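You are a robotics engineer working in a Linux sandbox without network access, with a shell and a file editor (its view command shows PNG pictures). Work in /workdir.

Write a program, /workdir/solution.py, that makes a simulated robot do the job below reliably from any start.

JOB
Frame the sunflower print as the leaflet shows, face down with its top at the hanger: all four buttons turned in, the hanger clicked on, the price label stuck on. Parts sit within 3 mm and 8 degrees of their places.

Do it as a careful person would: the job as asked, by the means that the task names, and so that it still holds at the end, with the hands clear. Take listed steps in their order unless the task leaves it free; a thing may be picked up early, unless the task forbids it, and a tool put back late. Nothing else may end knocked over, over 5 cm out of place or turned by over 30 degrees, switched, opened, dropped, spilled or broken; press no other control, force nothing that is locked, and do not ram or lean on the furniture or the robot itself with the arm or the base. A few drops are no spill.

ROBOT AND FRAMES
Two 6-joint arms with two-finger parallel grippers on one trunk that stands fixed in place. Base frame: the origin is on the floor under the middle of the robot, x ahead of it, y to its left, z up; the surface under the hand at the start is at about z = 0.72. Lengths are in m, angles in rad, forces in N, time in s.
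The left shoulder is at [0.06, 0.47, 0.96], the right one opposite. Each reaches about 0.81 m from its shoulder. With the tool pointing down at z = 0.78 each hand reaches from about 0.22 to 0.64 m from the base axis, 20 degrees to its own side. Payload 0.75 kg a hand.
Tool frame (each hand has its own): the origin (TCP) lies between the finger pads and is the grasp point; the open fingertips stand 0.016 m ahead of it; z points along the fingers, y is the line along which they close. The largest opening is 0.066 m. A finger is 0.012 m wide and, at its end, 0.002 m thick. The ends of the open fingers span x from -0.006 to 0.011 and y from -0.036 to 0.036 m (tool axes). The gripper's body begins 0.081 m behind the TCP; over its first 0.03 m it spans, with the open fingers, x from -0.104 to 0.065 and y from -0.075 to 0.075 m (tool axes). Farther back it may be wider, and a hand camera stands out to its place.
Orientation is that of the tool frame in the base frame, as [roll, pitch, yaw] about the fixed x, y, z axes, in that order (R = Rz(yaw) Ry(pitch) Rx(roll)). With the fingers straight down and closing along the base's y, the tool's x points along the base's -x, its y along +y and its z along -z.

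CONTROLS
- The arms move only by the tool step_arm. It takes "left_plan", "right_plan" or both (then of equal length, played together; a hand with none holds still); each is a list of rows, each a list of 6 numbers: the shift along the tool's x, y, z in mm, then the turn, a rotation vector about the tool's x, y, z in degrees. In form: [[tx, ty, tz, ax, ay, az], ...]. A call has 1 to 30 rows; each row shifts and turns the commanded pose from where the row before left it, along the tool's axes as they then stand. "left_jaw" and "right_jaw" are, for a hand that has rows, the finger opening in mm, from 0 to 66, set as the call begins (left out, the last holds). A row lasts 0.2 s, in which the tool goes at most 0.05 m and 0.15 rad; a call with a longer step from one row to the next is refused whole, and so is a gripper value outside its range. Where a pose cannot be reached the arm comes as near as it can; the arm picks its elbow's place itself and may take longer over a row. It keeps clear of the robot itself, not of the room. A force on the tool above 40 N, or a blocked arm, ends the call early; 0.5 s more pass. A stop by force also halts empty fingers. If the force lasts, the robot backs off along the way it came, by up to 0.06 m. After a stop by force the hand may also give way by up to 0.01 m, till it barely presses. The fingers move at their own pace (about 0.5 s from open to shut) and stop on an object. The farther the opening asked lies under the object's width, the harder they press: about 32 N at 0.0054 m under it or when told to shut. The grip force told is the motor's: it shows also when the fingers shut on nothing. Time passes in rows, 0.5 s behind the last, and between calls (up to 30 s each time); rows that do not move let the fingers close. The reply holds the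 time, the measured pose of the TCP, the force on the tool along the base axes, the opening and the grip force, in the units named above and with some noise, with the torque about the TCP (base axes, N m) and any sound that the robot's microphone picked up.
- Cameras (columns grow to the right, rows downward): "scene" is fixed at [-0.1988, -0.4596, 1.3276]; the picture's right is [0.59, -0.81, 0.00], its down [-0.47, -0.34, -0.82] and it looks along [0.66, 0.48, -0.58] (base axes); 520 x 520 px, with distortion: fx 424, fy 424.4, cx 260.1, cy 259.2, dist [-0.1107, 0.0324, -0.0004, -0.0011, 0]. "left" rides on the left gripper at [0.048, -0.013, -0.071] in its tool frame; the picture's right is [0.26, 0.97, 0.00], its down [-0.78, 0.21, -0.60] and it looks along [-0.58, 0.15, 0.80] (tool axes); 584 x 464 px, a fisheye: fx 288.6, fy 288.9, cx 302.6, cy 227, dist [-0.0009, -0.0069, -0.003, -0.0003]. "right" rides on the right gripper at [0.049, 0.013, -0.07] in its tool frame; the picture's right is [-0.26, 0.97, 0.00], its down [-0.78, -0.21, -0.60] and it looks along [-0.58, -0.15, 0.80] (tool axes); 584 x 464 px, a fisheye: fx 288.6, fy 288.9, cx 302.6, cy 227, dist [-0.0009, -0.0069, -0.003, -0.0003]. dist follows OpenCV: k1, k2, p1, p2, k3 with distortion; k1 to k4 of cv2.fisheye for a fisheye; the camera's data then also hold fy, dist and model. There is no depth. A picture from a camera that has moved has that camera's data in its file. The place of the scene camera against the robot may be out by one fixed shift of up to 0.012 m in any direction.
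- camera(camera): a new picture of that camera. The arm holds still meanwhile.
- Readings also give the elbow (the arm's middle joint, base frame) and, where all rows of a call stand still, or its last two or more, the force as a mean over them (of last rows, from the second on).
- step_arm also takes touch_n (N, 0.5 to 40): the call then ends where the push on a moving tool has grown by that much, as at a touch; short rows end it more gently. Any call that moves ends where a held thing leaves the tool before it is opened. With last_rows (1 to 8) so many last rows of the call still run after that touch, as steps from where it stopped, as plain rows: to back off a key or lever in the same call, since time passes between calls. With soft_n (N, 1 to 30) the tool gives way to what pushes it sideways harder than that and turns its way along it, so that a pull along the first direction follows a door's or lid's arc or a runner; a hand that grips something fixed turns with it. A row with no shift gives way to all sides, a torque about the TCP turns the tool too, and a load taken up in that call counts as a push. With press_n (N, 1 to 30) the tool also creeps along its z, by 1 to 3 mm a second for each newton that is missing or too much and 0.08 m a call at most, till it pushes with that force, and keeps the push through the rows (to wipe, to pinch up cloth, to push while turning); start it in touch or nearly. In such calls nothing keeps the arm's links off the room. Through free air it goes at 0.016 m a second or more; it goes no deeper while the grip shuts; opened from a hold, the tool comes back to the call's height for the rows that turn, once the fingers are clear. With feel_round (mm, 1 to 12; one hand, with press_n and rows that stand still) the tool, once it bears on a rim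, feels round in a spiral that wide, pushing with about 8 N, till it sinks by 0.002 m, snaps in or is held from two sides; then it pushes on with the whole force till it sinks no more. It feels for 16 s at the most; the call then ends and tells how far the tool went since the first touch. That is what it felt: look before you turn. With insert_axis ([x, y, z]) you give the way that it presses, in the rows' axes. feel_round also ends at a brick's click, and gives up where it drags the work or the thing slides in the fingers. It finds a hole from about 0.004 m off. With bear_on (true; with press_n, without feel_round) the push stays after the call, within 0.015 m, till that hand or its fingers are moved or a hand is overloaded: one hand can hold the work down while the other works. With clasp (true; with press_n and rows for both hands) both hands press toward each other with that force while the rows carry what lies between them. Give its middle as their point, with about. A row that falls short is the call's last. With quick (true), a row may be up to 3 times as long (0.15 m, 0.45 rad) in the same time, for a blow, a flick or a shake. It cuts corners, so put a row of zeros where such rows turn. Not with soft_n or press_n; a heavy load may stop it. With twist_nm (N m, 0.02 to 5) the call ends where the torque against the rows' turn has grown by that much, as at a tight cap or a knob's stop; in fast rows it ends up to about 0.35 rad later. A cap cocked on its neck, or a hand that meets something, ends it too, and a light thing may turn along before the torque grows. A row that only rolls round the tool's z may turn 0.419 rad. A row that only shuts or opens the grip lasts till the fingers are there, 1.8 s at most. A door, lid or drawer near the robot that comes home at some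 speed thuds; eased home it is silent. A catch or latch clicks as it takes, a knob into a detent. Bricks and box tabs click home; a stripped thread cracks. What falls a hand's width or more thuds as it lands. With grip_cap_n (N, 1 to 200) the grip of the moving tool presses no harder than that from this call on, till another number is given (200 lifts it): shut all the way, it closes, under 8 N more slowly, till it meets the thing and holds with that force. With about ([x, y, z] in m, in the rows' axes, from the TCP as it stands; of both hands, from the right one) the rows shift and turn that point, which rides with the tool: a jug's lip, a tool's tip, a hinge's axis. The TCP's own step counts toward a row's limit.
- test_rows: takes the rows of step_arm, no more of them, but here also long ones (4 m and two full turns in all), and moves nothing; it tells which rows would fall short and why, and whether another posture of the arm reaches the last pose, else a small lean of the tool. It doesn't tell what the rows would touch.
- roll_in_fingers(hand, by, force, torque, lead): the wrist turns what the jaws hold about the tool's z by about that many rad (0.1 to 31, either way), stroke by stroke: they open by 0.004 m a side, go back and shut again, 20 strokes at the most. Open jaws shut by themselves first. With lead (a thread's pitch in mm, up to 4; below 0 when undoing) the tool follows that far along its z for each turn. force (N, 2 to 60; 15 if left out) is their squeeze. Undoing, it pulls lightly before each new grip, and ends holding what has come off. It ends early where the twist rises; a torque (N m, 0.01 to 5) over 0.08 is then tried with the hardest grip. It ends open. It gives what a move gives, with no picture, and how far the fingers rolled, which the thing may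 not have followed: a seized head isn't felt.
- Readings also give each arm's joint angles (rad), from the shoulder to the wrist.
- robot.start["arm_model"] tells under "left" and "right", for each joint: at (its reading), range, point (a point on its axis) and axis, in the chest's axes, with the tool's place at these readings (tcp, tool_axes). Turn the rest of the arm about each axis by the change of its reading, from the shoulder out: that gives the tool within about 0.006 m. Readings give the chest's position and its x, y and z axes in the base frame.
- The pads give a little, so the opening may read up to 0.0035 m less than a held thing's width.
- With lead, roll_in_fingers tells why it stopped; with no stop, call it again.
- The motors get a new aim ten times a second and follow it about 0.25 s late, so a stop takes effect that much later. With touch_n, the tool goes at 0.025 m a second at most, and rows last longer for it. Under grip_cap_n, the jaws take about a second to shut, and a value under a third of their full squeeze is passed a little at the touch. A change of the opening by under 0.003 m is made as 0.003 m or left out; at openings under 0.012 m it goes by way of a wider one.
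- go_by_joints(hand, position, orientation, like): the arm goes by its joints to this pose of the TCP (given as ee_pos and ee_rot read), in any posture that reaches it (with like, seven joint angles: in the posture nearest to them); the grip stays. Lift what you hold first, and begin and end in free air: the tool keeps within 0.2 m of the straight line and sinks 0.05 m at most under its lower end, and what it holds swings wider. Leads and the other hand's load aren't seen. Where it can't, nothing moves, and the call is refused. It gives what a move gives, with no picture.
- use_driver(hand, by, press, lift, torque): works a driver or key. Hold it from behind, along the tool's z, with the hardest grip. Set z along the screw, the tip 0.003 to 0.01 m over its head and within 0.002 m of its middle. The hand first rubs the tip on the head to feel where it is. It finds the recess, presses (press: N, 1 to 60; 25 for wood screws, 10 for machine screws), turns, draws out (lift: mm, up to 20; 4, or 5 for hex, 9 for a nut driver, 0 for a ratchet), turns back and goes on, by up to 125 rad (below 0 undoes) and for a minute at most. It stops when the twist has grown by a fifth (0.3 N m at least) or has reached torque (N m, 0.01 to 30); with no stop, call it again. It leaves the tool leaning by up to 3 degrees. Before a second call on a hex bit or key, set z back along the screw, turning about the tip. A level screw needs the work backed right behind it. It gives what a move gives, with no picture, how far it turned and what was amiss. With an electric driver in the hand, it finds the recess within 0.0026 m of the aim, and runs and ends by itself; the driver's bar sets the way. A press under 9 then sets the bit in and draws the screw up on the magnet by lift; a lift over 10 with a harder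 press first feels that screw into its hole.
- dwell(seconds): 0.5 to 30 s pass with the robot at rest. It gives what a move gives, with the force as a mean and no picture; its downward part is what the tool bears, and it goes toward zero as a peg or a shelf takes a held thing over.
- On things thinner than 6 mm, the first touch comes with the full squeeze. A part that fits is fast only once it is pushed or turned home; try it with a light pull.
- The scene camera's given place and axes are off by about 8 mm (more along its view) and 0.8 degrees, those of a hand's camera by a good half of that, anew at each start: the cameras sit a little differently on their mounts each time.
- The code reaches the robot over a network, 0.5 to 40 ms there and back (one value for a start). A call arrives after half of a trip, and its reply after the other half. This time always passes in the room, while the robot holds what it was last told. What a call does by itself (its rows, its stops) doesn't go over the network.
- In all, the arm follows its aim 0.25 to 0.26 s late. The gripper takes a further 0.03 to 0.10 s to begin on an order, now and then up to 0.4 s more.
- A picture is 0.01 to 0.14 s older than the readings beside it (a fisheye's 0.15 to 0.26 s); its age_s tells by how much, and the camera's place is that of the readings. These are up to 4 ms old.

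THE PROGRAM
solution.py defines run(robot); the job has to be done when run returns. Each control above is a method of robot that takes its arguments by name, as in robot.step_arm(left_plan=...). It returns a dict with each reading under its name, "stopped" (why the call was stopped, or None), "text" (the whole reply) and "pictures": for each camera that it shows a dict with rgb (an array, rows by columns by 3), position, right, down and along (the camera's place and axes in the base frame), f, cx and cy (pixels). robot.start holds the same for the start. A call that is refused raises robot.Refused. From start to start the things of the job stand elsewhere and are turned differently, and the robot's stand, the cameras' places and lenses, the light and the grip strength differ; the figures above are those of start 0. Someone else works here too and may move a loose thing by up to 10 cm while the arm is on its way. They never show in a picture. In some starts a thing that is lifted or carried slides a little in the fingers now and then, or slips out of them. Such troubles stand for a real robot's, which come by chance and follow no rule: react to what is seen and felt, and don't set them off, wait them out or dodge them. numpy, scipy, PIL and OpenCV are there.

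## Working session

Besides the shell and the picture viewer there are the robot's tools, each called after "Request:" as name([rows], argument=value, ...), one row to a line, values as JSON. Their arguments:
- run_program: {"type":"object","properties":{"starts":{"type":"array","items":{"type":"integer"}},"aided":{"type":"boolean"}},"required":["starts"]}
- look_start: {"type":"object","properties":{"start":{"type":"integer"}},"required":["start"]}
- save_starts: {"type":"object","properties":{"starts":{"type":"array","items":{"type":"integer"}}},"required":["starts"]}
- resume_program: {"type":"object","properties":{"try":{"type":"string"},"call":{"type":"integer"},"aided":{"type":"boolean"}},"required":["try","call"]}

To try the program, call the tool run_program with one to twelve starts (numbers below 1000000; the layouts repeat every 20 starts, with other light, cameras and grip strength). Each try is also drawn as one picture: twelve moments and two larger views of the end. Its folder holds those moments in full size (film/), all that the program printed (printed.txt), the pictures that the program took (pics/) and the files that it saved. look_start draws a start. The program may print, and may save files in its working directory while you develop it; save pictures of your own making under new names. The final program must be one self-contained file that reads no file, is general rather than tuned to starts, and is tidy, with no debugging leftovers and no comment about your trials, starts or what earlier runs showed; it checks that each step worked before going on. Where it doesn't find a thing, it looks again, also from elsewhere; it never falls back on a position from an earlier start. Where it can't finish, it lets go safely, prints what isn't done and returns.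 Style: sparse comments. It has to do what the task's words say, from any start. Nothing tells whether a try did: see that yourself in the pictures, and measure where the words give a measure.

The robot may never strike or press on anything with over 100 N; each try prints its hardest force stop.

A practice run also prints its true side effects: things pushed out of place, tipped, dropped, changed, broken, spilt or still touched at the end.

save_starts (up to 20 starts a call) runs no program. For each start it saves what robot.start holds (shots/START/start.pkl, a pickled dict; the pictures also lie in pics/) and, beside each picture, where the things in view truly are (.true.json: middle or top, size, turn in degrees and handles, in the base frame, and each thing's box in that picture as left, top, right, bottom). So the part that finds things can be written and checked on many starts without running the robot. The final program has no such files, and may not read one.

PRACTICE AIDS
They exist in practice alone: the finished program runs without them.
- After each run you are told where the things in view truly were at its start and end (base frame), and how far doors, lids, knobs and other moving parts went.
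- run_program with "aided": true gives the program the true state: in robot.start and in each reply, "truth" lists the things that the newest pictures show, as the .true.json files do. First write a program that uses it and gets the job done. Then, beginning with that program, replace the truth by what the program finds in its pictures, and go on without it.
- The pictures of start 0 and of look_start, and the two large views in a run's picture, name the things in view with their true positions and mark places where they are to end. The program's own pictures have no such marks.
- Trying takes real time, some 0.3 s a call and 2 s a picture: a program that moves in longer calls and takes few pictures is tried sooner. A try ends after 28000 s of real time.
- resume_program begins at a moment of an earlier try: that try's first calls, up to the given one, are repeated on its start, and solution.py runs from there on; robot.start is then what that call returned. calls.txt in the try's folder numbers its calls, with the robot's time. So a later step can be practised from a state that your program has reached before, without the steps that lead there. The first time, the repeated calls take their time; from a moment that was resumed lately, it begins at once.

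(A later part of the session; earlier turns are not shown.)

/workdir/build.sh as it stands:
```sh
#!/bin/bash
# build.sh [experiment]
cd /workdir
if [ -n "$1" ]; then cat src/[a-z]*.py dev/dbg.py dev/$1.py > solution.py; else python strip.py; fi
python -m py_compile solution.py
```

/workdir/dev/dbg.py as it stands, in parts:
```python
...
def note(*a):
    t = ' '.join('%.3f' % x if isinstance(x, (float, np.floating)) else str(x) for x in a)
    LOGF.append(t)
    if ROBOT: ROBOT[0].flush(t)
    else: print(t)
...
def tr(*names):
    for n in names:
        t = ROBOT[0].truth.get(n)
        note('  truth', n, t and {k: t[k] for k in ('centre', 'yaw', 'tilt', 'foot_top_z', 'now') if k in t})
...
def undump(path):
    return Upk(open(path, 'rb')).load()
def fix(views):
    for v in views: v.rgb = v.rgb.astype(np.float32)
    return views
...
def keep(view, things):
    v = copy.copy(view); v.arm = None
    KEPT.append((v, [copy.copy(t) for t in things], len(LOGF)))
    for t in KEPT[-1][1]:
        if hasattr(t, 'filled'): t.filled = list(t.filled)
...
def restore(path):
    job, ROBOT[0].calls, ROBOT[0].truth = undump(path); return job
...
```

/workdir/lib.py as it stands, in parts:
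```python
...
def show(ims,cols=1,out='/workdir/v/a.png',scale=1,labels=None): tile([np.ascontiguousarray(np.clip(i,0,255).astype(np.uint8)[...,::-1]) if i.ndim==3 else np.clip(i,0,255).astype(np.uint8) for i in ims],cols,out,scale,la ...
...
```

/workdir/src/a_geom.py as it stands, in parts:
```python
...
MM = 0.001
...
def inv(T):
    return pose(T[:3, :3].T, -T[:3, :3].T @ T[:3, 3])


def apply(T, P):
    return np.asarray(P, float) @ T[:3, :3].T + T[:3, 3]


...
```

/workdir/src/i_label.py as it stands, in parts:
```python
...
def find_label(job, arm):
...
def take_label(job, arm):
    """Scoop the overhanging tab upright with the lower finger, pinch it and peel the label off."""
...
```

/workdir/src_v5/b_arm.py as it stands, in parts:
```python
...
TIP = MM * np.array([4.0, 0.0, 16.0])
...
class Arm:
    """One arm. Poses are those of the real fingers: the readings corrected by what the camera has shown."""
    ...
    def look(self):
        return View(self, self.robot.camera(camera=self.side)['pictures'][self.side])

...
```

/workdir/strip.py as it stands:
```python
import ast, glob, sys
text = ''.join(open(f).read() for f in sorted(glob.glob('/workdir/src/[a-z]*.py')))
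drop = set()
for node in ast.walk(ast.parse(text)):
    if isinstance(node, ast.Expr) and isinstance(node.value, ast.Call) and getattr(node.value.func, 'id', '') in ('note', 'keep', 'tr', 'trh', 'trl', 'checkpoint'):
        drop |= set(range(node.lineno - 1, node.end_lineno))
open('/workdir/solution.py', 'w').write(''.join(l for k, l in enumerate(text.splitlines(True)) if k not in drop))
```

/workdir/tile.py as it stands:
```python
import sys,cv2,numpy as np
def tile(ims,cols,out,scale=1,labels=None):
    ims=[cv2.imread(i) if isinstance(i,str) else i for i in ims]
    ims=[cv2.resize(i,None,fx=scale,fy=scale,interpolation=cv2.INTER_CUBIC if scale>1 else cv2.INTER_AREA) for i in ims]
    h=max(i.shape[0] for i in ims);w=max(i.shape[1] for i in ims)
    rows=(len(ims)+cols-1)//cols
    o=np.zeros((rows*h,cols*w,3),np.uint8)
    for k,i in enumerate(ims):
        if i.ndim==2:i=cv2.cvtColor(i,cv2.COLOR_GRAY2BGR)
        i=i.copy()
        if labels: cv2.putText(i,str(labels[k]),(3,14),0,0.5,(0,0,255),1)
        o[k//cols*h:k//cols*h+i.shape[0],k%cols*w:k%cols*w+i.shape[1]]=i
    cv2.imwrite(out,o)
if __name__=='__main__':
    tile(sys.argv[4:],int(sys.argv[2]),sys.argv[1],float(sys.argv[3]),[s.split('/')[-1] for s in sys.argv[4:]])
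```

```bash
cd /workdir && R=$(ls -d runs/*_start196 | tail -1); echo $R; grep -v "settle\|best\|option\|moved sun\|moved back\|moved picture h\|moved win" $R/notes.txt | head -30 | cut -c1-170
```

```text
runs/083_start196
[413 857s]   moved price label [0.493, -0.064, 0.824] -86.0 -> [0.494, 0.008, 0.797] -89.0 tilt 21
[416 863s] watch [0.87 1.  ] [ -2.2  -3.8  12.7 489.6  -4.3  -9.9] at [-4.5 22.4 81.7] frame [480.9  -0.9 720.6] -89.545
[416 863s]   true in frame price label [-2.6 21.  79. ] 0.000 21 [0.786, 0.812] [0.474, 0.006, 0.728] -89.000
[417 863s] frame 0.909 [0.76, 0.76] [481.8477  -0.2755 719.7412] -89.581
[418 870s]   moved price label [0.495, 0.009, 0.799] -89.0 -> [0.486, 0.006, 0.772] -89.0 tilt 48
[419 875s]   moved price label [0.486, 0.006, 0.772] -89.0 -> [0.476, 0.007, 0.745] -89.0 tilt 2
[420 875s] frame 0.927 [0.62, 0.61] [481.2987  -0.364  722.5143] -89.474
[420 875s] label miss 1.000 [-1.0089 -1.0042] -0.390
[420 875s]   true in frame price label [-1.  2. 25.] 0.000 2 [0.735, 0.755] [0.474, 0.006, 0.728] -89.000
[420 875s] dumped label_laid
[422 879s]   moved picture frame [0.469, 0.005, 0.728] -89.0 -> [0.444, 0.004, 0.728] -89.0 tilt 0
[422 879s]   moved price label [0.47, 0.006, 0.745] -89.0 -> [0.445, 0.005, 0.744] -89.0 tilt 2
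[423 879s] frame 0.931 [0.51, 0.79] [451.7663  -2.1438 719.7013] -89.419
[423 879s]   true in frame price label [-1.  1. 24.] 0.000 2 [0.735, 0.754] [0.444, 0.004, 0.728] -89.000
[427 894s]   moved price label [0.444, 0.005, 0.745] -90.0 -> [0.42, 0.004, 0.744] -89.0 tilt 1
[430 902s] frame 0.935 [0.83, 0.82] [449.0511  -3.4651 719.9768] -90.058
[430 902s]   true in frame price label [ -2. -21.  24.] 0.000 2 [0.735, 0.754] [0.441, 0.003, 0.728] -90.000
[431 904s]   moved picture frame [0.441, 0.003, 0.728] -90.0 -> [0.428, 0.003, 0.728] -90.0 tilt 0
[431 904s]   moved price label [0.42, 0.005, 0.744] -90.0 -> [0.412, 0.004, 0.773] -90.0 tilt 46
[431 904s]   true in frame price label [ -1. -16.  53.] 0.000 46 [0.745, 0.8] [0.428, 0.003, 0.728] -90.000
[431 904s] dumped step20
[431 904s] END
[431 904s] dumped kept
[431 904s] dumped lags
```

```bash
cd /workdir && cat > dev/lab.py <<'E'
@experiment
def run(robot):
    job = restore('/workdir/runs/077_start196/step19.pkl'); arm = job.right
    find_label(job, arm)
    line = Arm.line
    def spy(self, *a, **k):
        r = line(self, *a, **k); keep(self.look(), []); tr('price label'); note('gap', self.gap / MM, (apply(inv(job.label.pose) @ self.pose, TIP + Y * self.gap / 2) / MM).round(1)); return r
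    Arm.line = spy
    take_label(job, arm)
E
./build.sh lab
```

```text
(no output)
```

Request:
resume_program(try="077_start196", call=390, aided=true)

```text
start 196: the program ran to its end; ended at 846 s after 27 calls; force stops 0; side effects: framing label is still touched; picture: runs/084_start196/film.png
truly, at the start (base frame, m): picture frame middle [0.399, -0.059, 0.728], turned -91.0 degrees; glass pane middle [0.465, 0.305, 0.802], turned -79.0 degrees; window mat middle [0.481, -0.313, 0.802], turned -97.0 degrees; sunflower print middle [0.579, 0.359, 0.802], turned -87.0 degrees; backing board middle [0.613, -0.28, 0.802], turned -55.0 degrees; price label middle [0.294, -0.341, 0.795], turned -66.0 degrees; picture hanger middle [0.383, 0.189, 0.725], turned 18.0 degrees; label feeder middle [0.335, -0.322, 0.757], turned -66.0 degrees; left turn button middle [0.401, 0.002, 0.741], turned to 0.0 degrees (shut 0.0, open 90.0); sheet holder middle [0.479, -0.313, 0.731], turned -97.0 degrees; bottom turn button middle [0.485, -0.039, 0.741], turned to 0.0 degrees (shut 0.0, open 90.0); top turn button middle [0.313, -0.11, 0.741], turned to 0.0 degrees (shut 0.0, open 90.0); right turn button middle [0.396, -0.119, 0.741], turned to 0.0 degrees (shut 0.0, open 90.0); hanger block middle [0.34, 0.29, 0.729], turned -90.0 degrees; sheet holder middle [0.467, 0.305, 0.731], turned -79.0 degrees; sheet holder middle [0.613, -0.28, 0.731], turned -55.0 degrees
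truly, at the end (base frame, m): picture frame middle [0.474, 0.006, 0.728], turned -89.0 degrees; glass pane middle [0.473, 0.006, 0.726], turned -89.0 degrees; window mat middle [0.473, 0.006, 0.729], turned -89.0 degrees; sunflower print middle [0.473, 0.006, 0.731], turned -89.0 degrees; backing board middle [0.473, 0.005, 0.733], turned -89.0 degrees; price label middle [0.305, -0.334, 0.858], turned -66.0 degrees; picture hanger middle [0.382, 0.004, 0.738], turned 91.0 degrees; label feeder middle [0.335, -0.322, 0.757], turned -66.0 degrees; sheet holder middle [0.477, -0.313, 0.731], turned -97.0 degrees; hanger block middle [0.34, 0.29, 0.729], turned -90.0 degrees; sheet holder middle [0.467, 0.305, 0.731], turned -79.0 degrees; top turn button middle [0.399, -0.037, 0.741], turned to 90.0 degrees (shut 0.0, open 90.0); sheet holder middle [0.609, -0.281, 0.731], turned -55.0 degrees; right turn button middle [0.462, -0.045, 0.741], turned to 90.0 degrees (shut 0.0, open 90.0); sheet holder middle [0.582, 0.359, 0.731], turned -87.0 degrees
truly, parts that move: left turn button turns from 0 (shut) to 90 (open) degrees: 0 at the start, 0 to 90 on the way, 90 at the end; bottom turn button turns from 0 (shut) to 90 (open) degrees: 0 at the start, 0 to 90 on the way, 90 at the end; top turn button turns from 0 (shut) to 90 (open) degrees: 0 at the start, 0 to 90 on the way, 90 at the end; right turn button turns from 0 (shut) to 90 (open) degrees: 0 at the start, 0 to 90 on the way, 90 at the end
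```

```bash
cd /workdir && R=$(ls -d runs/*_start196 | tail -1); echo $R; grep -v "best\|option" $R/notes.txt | head -40 | cut -c1-170; rm -f v/a.png; python - <<E
from lib import *
K = undump('$R/kept.pkl'); ims = [cv2.resize(fix([v])[0].rgb[60:330, 150:520], None, fx=1.2, fy=1.2) for v, t, n in K[2:]]
show(ims, 4)
E
```

```text
runs/084_start196
[392 818s] label 0.859 1.000 [ 0.2953 -0.346   0.7954] -66.479
[392 818s]   truth price label {'centre': [0.294, -0.341, 0.795], 'yaw': -66.0, 'tilt': 0, 'foot_top_z': [0.795, 0.796]}
[392 818s] scoop 76.000
[394 822s] label 0.881 1.000 [ 0.2963 -0.346   0.795 ] -66.294
[394 822s]   truth price label {'centre': [0.294, -0.341, 0.795], 'yaw': -66.0, 'tilt': 0, 'foot_top_z': [0.795, 0.796]}
[394 822s] beside [-0.4521 -0.4579 -0.4541 -0.4661]
[400 829s] settle 0.641
[401 834s]   moved price label [0.294, -0.341, 0.795] -66.0 -> [0.3, -0.338, 0.807] -66.0 tilt 0
[402 834s] flat 0.742 [ 1.1396 -0.2732  0.57    5.177   0.8913 -7.0192]
[402 834s]   truth price label {'centre': [0.3, -0.338, 0.807], 'yaw': -66.0, 'tilt': 0, 'foot_top_z': [0.795, 0.818]}
[404 835s]   truth price label {'centre': [0.3, -0.338, 0.807], 'yaw': -66.0, 'tilt': 0, 'foot_top_z': [0.795, 0.818]}
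[404 835s] gap 65.800 [  0.4 -21.6  14. ]
[406 836s]   truth price label {'centre': [0.299, -0.338, 0.806], 'yaw': -66.0, 'tilt': 0, 'foot_top_z': [0.795, 0.818]}
[406 836s] gap 54.800 [  0.7 -22.6  14. ]
[408 838s]   truth price label {'centre': [0.299, -0.338, 0.807], 'yaw': -66.0, 'tilt': 0, 'foot_top_z': [0.795, 0.818]}
[408 838s] gap 43.700 [  0.8 -22.1  13.8]
[410 839s]   truth price label {'centre': [0.299, -0.338, 0.806], 'yaw': -66.0, 'tilt': 0, 'foot_top_z': [0.795, 0.818]}
[410 839s] gap 32.800 [  1.  -22.8  13.5]
[412 840s]   truth price label {'centre': [0.299, -0.338, 0.807], 'yaw': -66.0, 'tilt': 0, 'foot_top_z': [0.795, 0.818]}
[412 840s] gap 21.700 [  0.9 -21.9  13.4]
[414 841s]   truth price label {'centre': [0.299, -0.338, 0.807], 'yaw': -66.0, 'tilt': 0, 'foot_top_z': [0.795, 0.818]}
[414 841s] gap 10.700 [  0.8 -22.2  13.2]
[416 846s]   moved price label [0.302, -0.337, 0.808] -66.0 -> [0.305, -0.334, 0.858] -66.0 tilt 77
[417 846s]   truth price label {'centre': [0.305, -0.334, 0.858], 'yaw': -66.0, 'tilt': 77, 'foot_top_z': [0.822, 0.895]}
[417 846s] gap 0.000 [ 0.2  7.2 90. ]
[417 846s] label gap 0.000
[417 846s]   truth price label {'centre': [0.305, -0.334, 0.858], 'yaw': -66.0, 'tilt': 77, 'foot_top_z': [0.822, 0.895]}
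[417 846s] dumped kept
[417 846s] dumped lags
```

View /workdir/v/a.png

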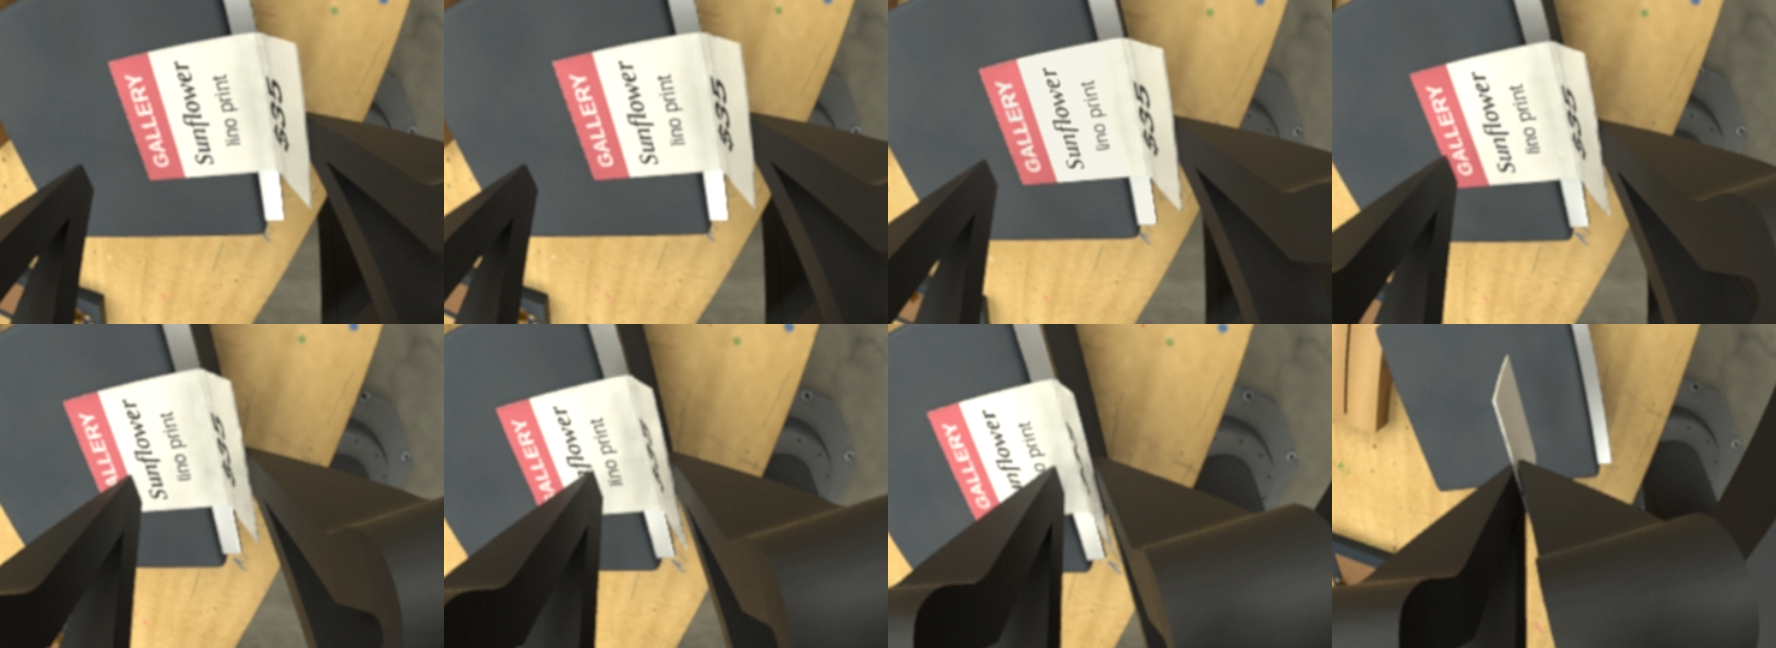

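```bash
cd /workdir && cat > dev/peek.py <<'E'
@experiment
def run(robot):
    job = restore('/workdir/runs/077_start196/label_taken.pkl'); arm = job.right
    tr('price label'); keep(arm.look(), []); tr('price label')
E
./build.sh peek; sed -n 392,413p runs/077_start196/calls.txt | tr '\n' ';'; grep -E "^\[(39[0-9]|40[0-9]|41[0-1]) " runs/077_start196/notes.txt | grep settle
```

```text
392 817.7 s camera;393 821.9 s step_arm;394 821.9 s camera;395 824.6 s step_arm;396 825.5 s step_arm;397 826.4 s step_arm;398 827.4 s step_arm;399 828.3 s step_arm;400 829.2 s step_arm;401 830.1 s step_arm;402 835.0 s step_arm;403 835.0 s camera;404 836.1 s step_arm;405 837.3 s step_arm;406 838.4 s step_arm;407 839.5 s step_arm;408 840.6 s step_arm;409 841.7 s step_arm;410 842.8 s step_arm;411 846.9 s step_arm;412 853.6 s step_arm;413 856.9 s step_arm;[401 830s] settle 0.739
```

Request:
resume_program(try="077_start196", call=411, aided=true)

```text
start 196: the program ran to its end; ended at 847 s after 1 calls; force stops 0; side effects: framing label is still touched; picture: runs/085_start196/film.png
truly, at the start (base frame, m): picture frame middle [0.399, -0.059, 0.728], turned -91.0 degrees; glass pane middle [0.465, 0.305, 0.802], turned -79.0 degrees; window mat middle [0.481, -0.313, 0.802], turned -97.0 degrees; sunflower print middle [0.579, 0.359, 0.802], turned -87.0 degrees; backing board middle [0.613, -0.28, 0.802], turned -55.0 degrees; price label middle [0.294, -0.341, 0.795], turned -66.0 degrees; picture hanger middle [0.383, 0.189, 0.725], turned 18.0 degrees; label feeder middle [0.335, -0.322, 0.757], turned -66.0 degrees; left turn button middle [0.401, 0.002, 0.741], turned to 0.0 degrees (shut 0.0, open 90.0); sheet holder middle [0.479, -0.313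, 0.731], turned -97.0 degrees; bottom turn button middle [0.485, -0.039, 0.741], turned to 0.0 degrees (shut 0.0, open 90.0); top turn button middle [0.313, -0.11, 0.741], turned to 0.0 degrees (shut 0.0, open 90.0); right turn button middle [0.396, -0.119, 0.741], turned to 0.0 degrees (shut 0.0, open 90.0); hanger block middle [0.34, 0.29, 0.729], turned -90.0 degrees; sheet holder middle [0.467, 0.305, 0.731], turned -79.0 degrees; sheet holder middle [0.613, -0.28, 0.731], turned -55.0 degrees
truly, at the end (base frame, m): picture frame middle [0.474, 0.006, 0.728], turned -89.0 degrees; backing board middle [0.473, 0.005, 0.733], turned -89.0 degrees; price label middle [0.315, -0.33, 0.863], turned -66.0 degrees; picture hanger middle [0.382, 0.004, 0.738], turned 91.0 degrees; label feeder middle [0.334, -0.322, 0.757], turned -66.0 degrees; sheet holder middle [0.477, -0.313, 0.731], turned -97.0 degrees; hanger block middle [0.34, 0.29, 0.729], turned -90.0 degrees; sheet holder middle [0.467, 0.305, 0.731], turned -79.0 degrees; top turn button middle [0.399, -0.037, 0.741], turned to 90.0 degrees (shut 0.0, open 90.0); sheet holder middle [0.609, -0.281, 0.731], turned -55.0 degrees; right turn button middle [0.462, -0.045, 0.741], turned to 90.0 degrees (shut 0.0, open 90.0); sheet holder middle [0.582, 0.359, 0.731], turned -87.0 degrees
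truly, parts that move: left turn button turns from 0 (shut) to 90 (open) degrees: 0 at the start, 0 to 0 on the way, 0 at the end; bottom turn button turns from 0 (shut) to 90 (open) degrees: 0 at the start, 0 to 0 on the way, 0 at the end; top turn button turns from 0 (shut) to 90 (open) degrees: 0 at the start, 0 to 90 on the way, 90 at the end; right turn button turns from 0 (shut) to 90 (open) degrees: 0 at the start, 0 to 90 on the way, 90 at the end
```

```bash
cd /workdir && R=$(ls -d runs/*_start196 | tail -1); echo $R; cat $R/notes.txt | cut -c1-170; rm -f v/a.png; python - <<E
from lib import *
K = undump('$R/kept.pkl'); ims = [cv2.resize(fix([v])[0].rgb[60:330, 150:520], None, fx=1.5, fy=1.5) for v, t, n in K]
show(ims, 4)
E
```

```text
runs/085_start196
[411 847s]   truth price label None
[412 847s]   truth price label {'centre': [0.315, -0.33, 0.863], 'yaw': -66.0, 'tilt': 50, 'foot_top_z': [0.835, 0.892]}
[412 847s] dumped kept
[412 847s] dumped lags
```

View /workdir/v/a.png

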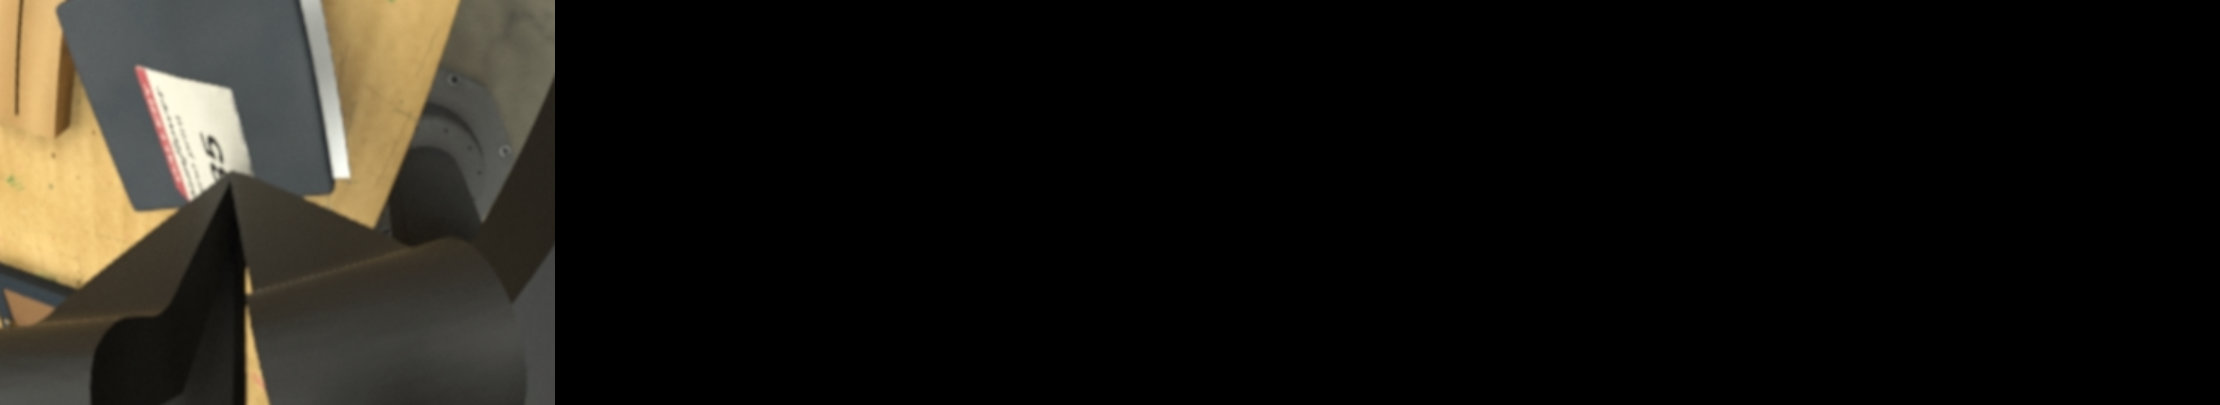

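```bash
cd /workdir && ls && wc -l src/*.py && cat src/i_label.py
```

```text
__pycache__
build.sh
dev
devlib.py
ed.py
err13.pkl
fake.py
from.sh
kept.py
kl.py
lib.py
n.sh
notes.sh
pics
runs
shots
sim.py
solution.py
src
src_v1
src_v2
src_v3
src_v4
src_v5
start0
strip.py
sum.py
t1.py
t10.py
t11.py
t12.py
t13.py
t14.py
t15.py
t16.py
t17.py
t18.py
t19.py
t2.py
t20.py
t21.py
t22.py
t23.py
t24.py
t25.py
t26.py
t27.py
t28.py
t29.py
t3.py
t30.py
t31.py
t32.py
t33.py
t34.py
t35.py
t36.py
t37.py
t38.py
t39.py
t4.py
t40.py
t41.py
t42.py
t43.py
t44.py
t45.py
t46.py
t47.py
t48.py
t49.py
t5.py
t50.py
t51.py
t52.py
t53.py
t54.py
t55.py
t56.py
t57.py
t58.py
t59.py
t6.py
t60.py
t61.py
t62.py
t63.py
t64.py
t65.py
t66.py
t67.py
t7.py
t8.py
t9.py
tile.py
truth.py
v
  134 src/a_geom.py
  341 src/b_arm.py
  269 src/c_vision.py
  286 src/d_things.py
  256 src/e_job.py
  305 src/f_sheets.py
   60 src/g_buttons.py
  202 src/h_hanger.py
  209 src/i_label.py
   87 src/z_run.py
 2149 total


# ---------------------------------------------------------------- the label

LAYING, DROOP = 45 * DEG, 6 * DEG
NEAR_ENOUGH, SPREADING = MM * np.linspace(1.6, 2.4, 5), MM * np.array([0.4, 0.45, 0])
DANGLING = [4 * MM, 4 * MM, MM, 0.04, 0.015, 0.1]
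ASKEW = [shift(y=y * MM) @ about(-Label.HEAD, X * angle * DEG) for angle in (0, 12, 24, 36) for y in (0, 6, -6, 12, -12, 18)][1:]


def spot_label(job, view, radius):
    label, feeder = job.label, job.feeder
    score, T = search(feeder, [view], feeder.centre, radius, FACING, 3 * MM, 0.5)
    label.pose, label.held = T @ label.ON_FEEDER, False
    share = fit(label, [view], [0.01, 0.01, 0.003, 0.01, 0.01, 0.1], (10, 6, 4, 3, 2))
    note('label', score, share, label.centre, yaw_of(label.pose) / DEG)
    keep(view, [label])
    tr('price label')
    if score < 0.5 or share < 0.7:
        return False
    label.pose = flat(*label.centre[:2], yaw_of(label.pose), label.centre[2])
    feeder.stand(flat(*(label.pose @ inv(label.ON_FEEDER))[:2, 3], yaw_of(label.pose)))
    return True


def find_label(job, arm):
    before = job.feeder.pose
    for side, distance, lost in ((-130, 0.16, False), (-170, 0.24, False), (-100, 0.3, False), (-130, 0.2, True)):
        with suppress(Trouble):
            if lost:
                locate(job.feeder, look_around(arm))
            edge = apply(job.feeder.pose @ Label.ON_FEEDER, corners(60, 85, 0))
            arm.travel(arm.vantage(edge, side * DEG, 65 * DEG, distance), OPEN)
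            if spot_label(job, arm.look(), 0.12):
                return
    job.feeder.pose = before
    raise Trouble('the label was not found')


def scooping(label, slope, y, z, gap=OPEN):
    """The hand with its lower fingertip so many mm beyond and above the end of the flat tab."""
    tip = label.pose @ shift(0, y * MM, z * MM) @ shift(*-label.HEAD)
    return tip @ turn(-X * slope) @ shift(z=gap / 2) @ facing(Y, -Z) @ shift(*-TIP)


def scoop_way(label, slope, nearer=0.0):
    """The lower finger meets the tab's end while it rises, since a push along the label would tear it loose."""
    depth = min(14, OPEN / MM * np.cos(slope) - 2.5)
    first = nearer + depth / np.tan(slope) - 0.4 * (depth - 1) * (1 / np.tan(slope) + 0.17)
    level = first + 0.17 * (depth - 1)
    places = [(-3.5, 22), (-3.5, -3), (first, -depth), (level, -1), (level + 1.3, 5), (level + 4, 9.5), (level + 9, 12),
              (21 - 15 * np.cos(slope), 15 * np.sin(slope))]
    return [scooping(label, slope, *place) for place in places]


def overhangs(label, view):
    """Whether the table shows beside the tab."""
    beside = view.project(apply(label.pose, MM * np.array([(x, -30, 0) for x in (-40, -32, 32, 40)])))
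    note('beside', sample(view.colours()[2], beside))
    return sample(view.colours()[2], beside).min() < -0.25


def tab_raised(label, view):
    before = label.pose
    share = fit(label, [view], [2 * MM, 2 * MM, MM, 0.01, 0.01, 0.02], (6, 4, 3, 2))
    note('flat', share, change(before, label.pose) / MM)
    keep(view, [label])
    tr('price label')
    label.pose = before
    return share < 0.88


def take_label(job, arm):
    """Scoop the overhanging tab upright with the lower finger, pinch it and peel the label off."""
    label, slopes = job.label, np.arange(64, 81, 2) * DEG
    slope = next((slope for slope in slopes if arm.ease(scoop_way(label, slope), [job.feeder], OPEN, -3 * MM) > 0), slopes[-1])
    note('scoop', slope / DEG)
    for nearer in (0, 1.5, 3):
        arm.travel(arm.joints(scoop_way(label, slope)[0]), OPEN, 0.008)
        view = arm.look()
        if not spot_label(job, view, 0.015):
            raise Trouble('the label is no longer where it was')
        if not overhangs(label, view):
            raise Trouble('the label does not stand out from its feeder')
        _, beside, start, *rise = scoop_way(label, slope, nearer)
        arm.through(between([arm.pose, beside, start], 0.005))
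        arm.settle(start, TIP + Y * OPEN / 2, MM)
        arm.through(between([start, *rise], 0.002), free=False)
        if tab_raised(label, arm.look()):
            break
    else:
        raise Trouble('the tab of the label did not rise')
    gaps = np.linspace(OPEN, 0, 7)
    for jaw, gap in zip(gaps, gaps[1:]):
        hold = scooping(label, slope, 24 - 15 * np.cos(slope), 15 * np.sin(slope), gap)
        arm.line(hold, jaw=jaw, free=False)
    arm.grip(0)
    arm.load, arm.source, label.held = (label, inv(hold) @ label.pose @ label.tab(slope + DROOP)), hold, True
    arm.line(label.pose @ shift(0, 0.025, 0.075) @ inv(label.pose) @ hold, 0.005, free=False)
    note('label gap', arm.gap / MM)
    tr('price label')


def label_miss(job, arm):
    """How far the label lies from its place on the backing: along x and y, and turned."""
    frame, label, fits = job.frame, job.label, []
    view = check_frame(job, arm)
    for x, y in itertools.product((0, -6, 6), range(-18, 19, 6)):
        label.pose = frame.pose @ shift(x * MM, y * MM, frame.floor + 0.3 * MM)
        fits.append((fit(label, [view], [5 * MM, 5 * MM, 0.3 * MM, 0.01, 0.01, 0.1], (12, 8, 5, 3, 2)), label.pose))
    share, label.pose = max(fits, key=lambda option: option[0])
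    miss = change(frame.pose, label.pose)
    note('label miss', share, miss[:2] / MM, miss[5] / DEG)
    keep(view, [frame, label])
    trl()
    if share < 0.6:
        raise Trouble('the label does not lie on the backing')
    return miss[[0, 1, 5]]


def peel_back(job, arm, way):
    """Lift the label again by its tab, while the other hand leaves its post to hold the frame down."""
    other, post = arm.other, arm.other.q
    touch = turn(Z * 13 * DEG) @ turn(-Y * 45 * DEG) @ facing(-Z, -X)
    above, down = (job.frame.pose @ shift(-0.052, 0.04, z) @ touch @ shift(*-lowest(touch)) for z in (0.045, 0.006))
    other.travel(other.joints(above), 0, 0.005)
    other.line(down, 0.005, free=False)
    arm.through(way, free=False)
    other.line(above)
    other.travel(post, OPEN, 0.005)
    check_frame(job, other)


def lay_label(job, arm):
    """Set the label's far edge down, roll the rest down behind it and draw the finger out.
    While its tab is still held, a label that lies amiss is peeled up and laid again."""
    frame, label, other = job.frame, job.label, arm.other
    aim, across = MM * np.array([-1.5, -0.4, 0]), np.eye(4)

    def hand(height, raised=LAYING + DROOP):
        return (across @ frame.pose @ flat(*aim, frame.floor + height * MM) @ about(label.HEAD, -X * raised)
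                @ label.tab(LAYING + DROOP - raised) @ inv(arm.load[1]))

    arm.travel(arm.joints(hand(25)))
    above = apply(frame.pose, corners(104, 70, 16, 45))
    other.travel(other.vantage(above, yaw_of(frame.pose) + 130 * DEG, 85 * DEG, 0.16), OPEN)
    watch(job, arm, DANGLING, ASKEW)
    own = frame.pose
    check_frame(job, other)
    across = own @ inv(frame.pose)
    for enough in NEAR_ENOUGH:
        way = [hand(height) for height in (10, 8, 6, 4, 2, 0)]
        way += [hand(*step) for step in np.linspace((-2, LAYING + DROOP), (2, 0), 14)]
        back = way[::-1] + [hand(15), hand(20), hand(25)]
        arm.line(way[0], 0.004)
        arm.through(way, free=False)
        try:
            miss = label_miss(job, other) + SPREADING
        except Trouble:
            peel_back(job, arm, back)
            raise
        if length(miss[:2]) < enough and abs(miss[2]) < 5 * DEG:
            break
        peel_back(job, arm, back)
        aim -= miss * (1 if length(miss[:2]) > 4 * MM else 0.6)
    else:
        raise Trouble('the label did not come to lie in its place')
    checkpoint(job, 'label_laid')
    leave_label(job, arm)


def leave_label(job, arm):
    """Draw the finger out from under the tab. If it clings and drags the frame along, the other hand holds that."""
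    frame, other = job.frame, arm.other

    def drawn(far):
        return between([arm.pose, shift(*-far * frame.pose[:3, 1]) @ arm.pose], 0.003)

    before = frame.pose
    arm.grip(0.012)
    arm.through(drawn(0.028), free=False)
    check_frame(job, other)
    trl()
    if length(change(before, frame.pose)[:2]) > 8 * MM:
        peel_back(job, arm, drawn(0.025))
        trl()
    arm.line(shift(z=0.05) @ arm.pose)
    trl()
    arm.load, job.label.held = None, False


def set_label(job):
    arm = job.right
    place_frame(job, HANGING, 40, 25)
    if not arm.load:
        arm.other.park()
        find_label(job, arm)
        take_label(job, arm)
        checkpoint(job, 'label_taken')
    lay_label(job, arm)


def press_label(job):
    arm = dab(job, [np.array([0, y * MM, job.frame.floor]) for y in np.linspace(31.25, -31.25, 6)], 0.026, [10])
    overlook(job, arm)
    miss = label_miss(job, arm)
    arm.park()
    if length(miss[:2]) > 3 * MM or abs(miss[2]) > 8 * DEG:
        raise Trouble('the label is stuck on %.0f mm and %.0f degrees off' % (length(miss[:2]) / MM, abs(miss[2]) / DEG))
```

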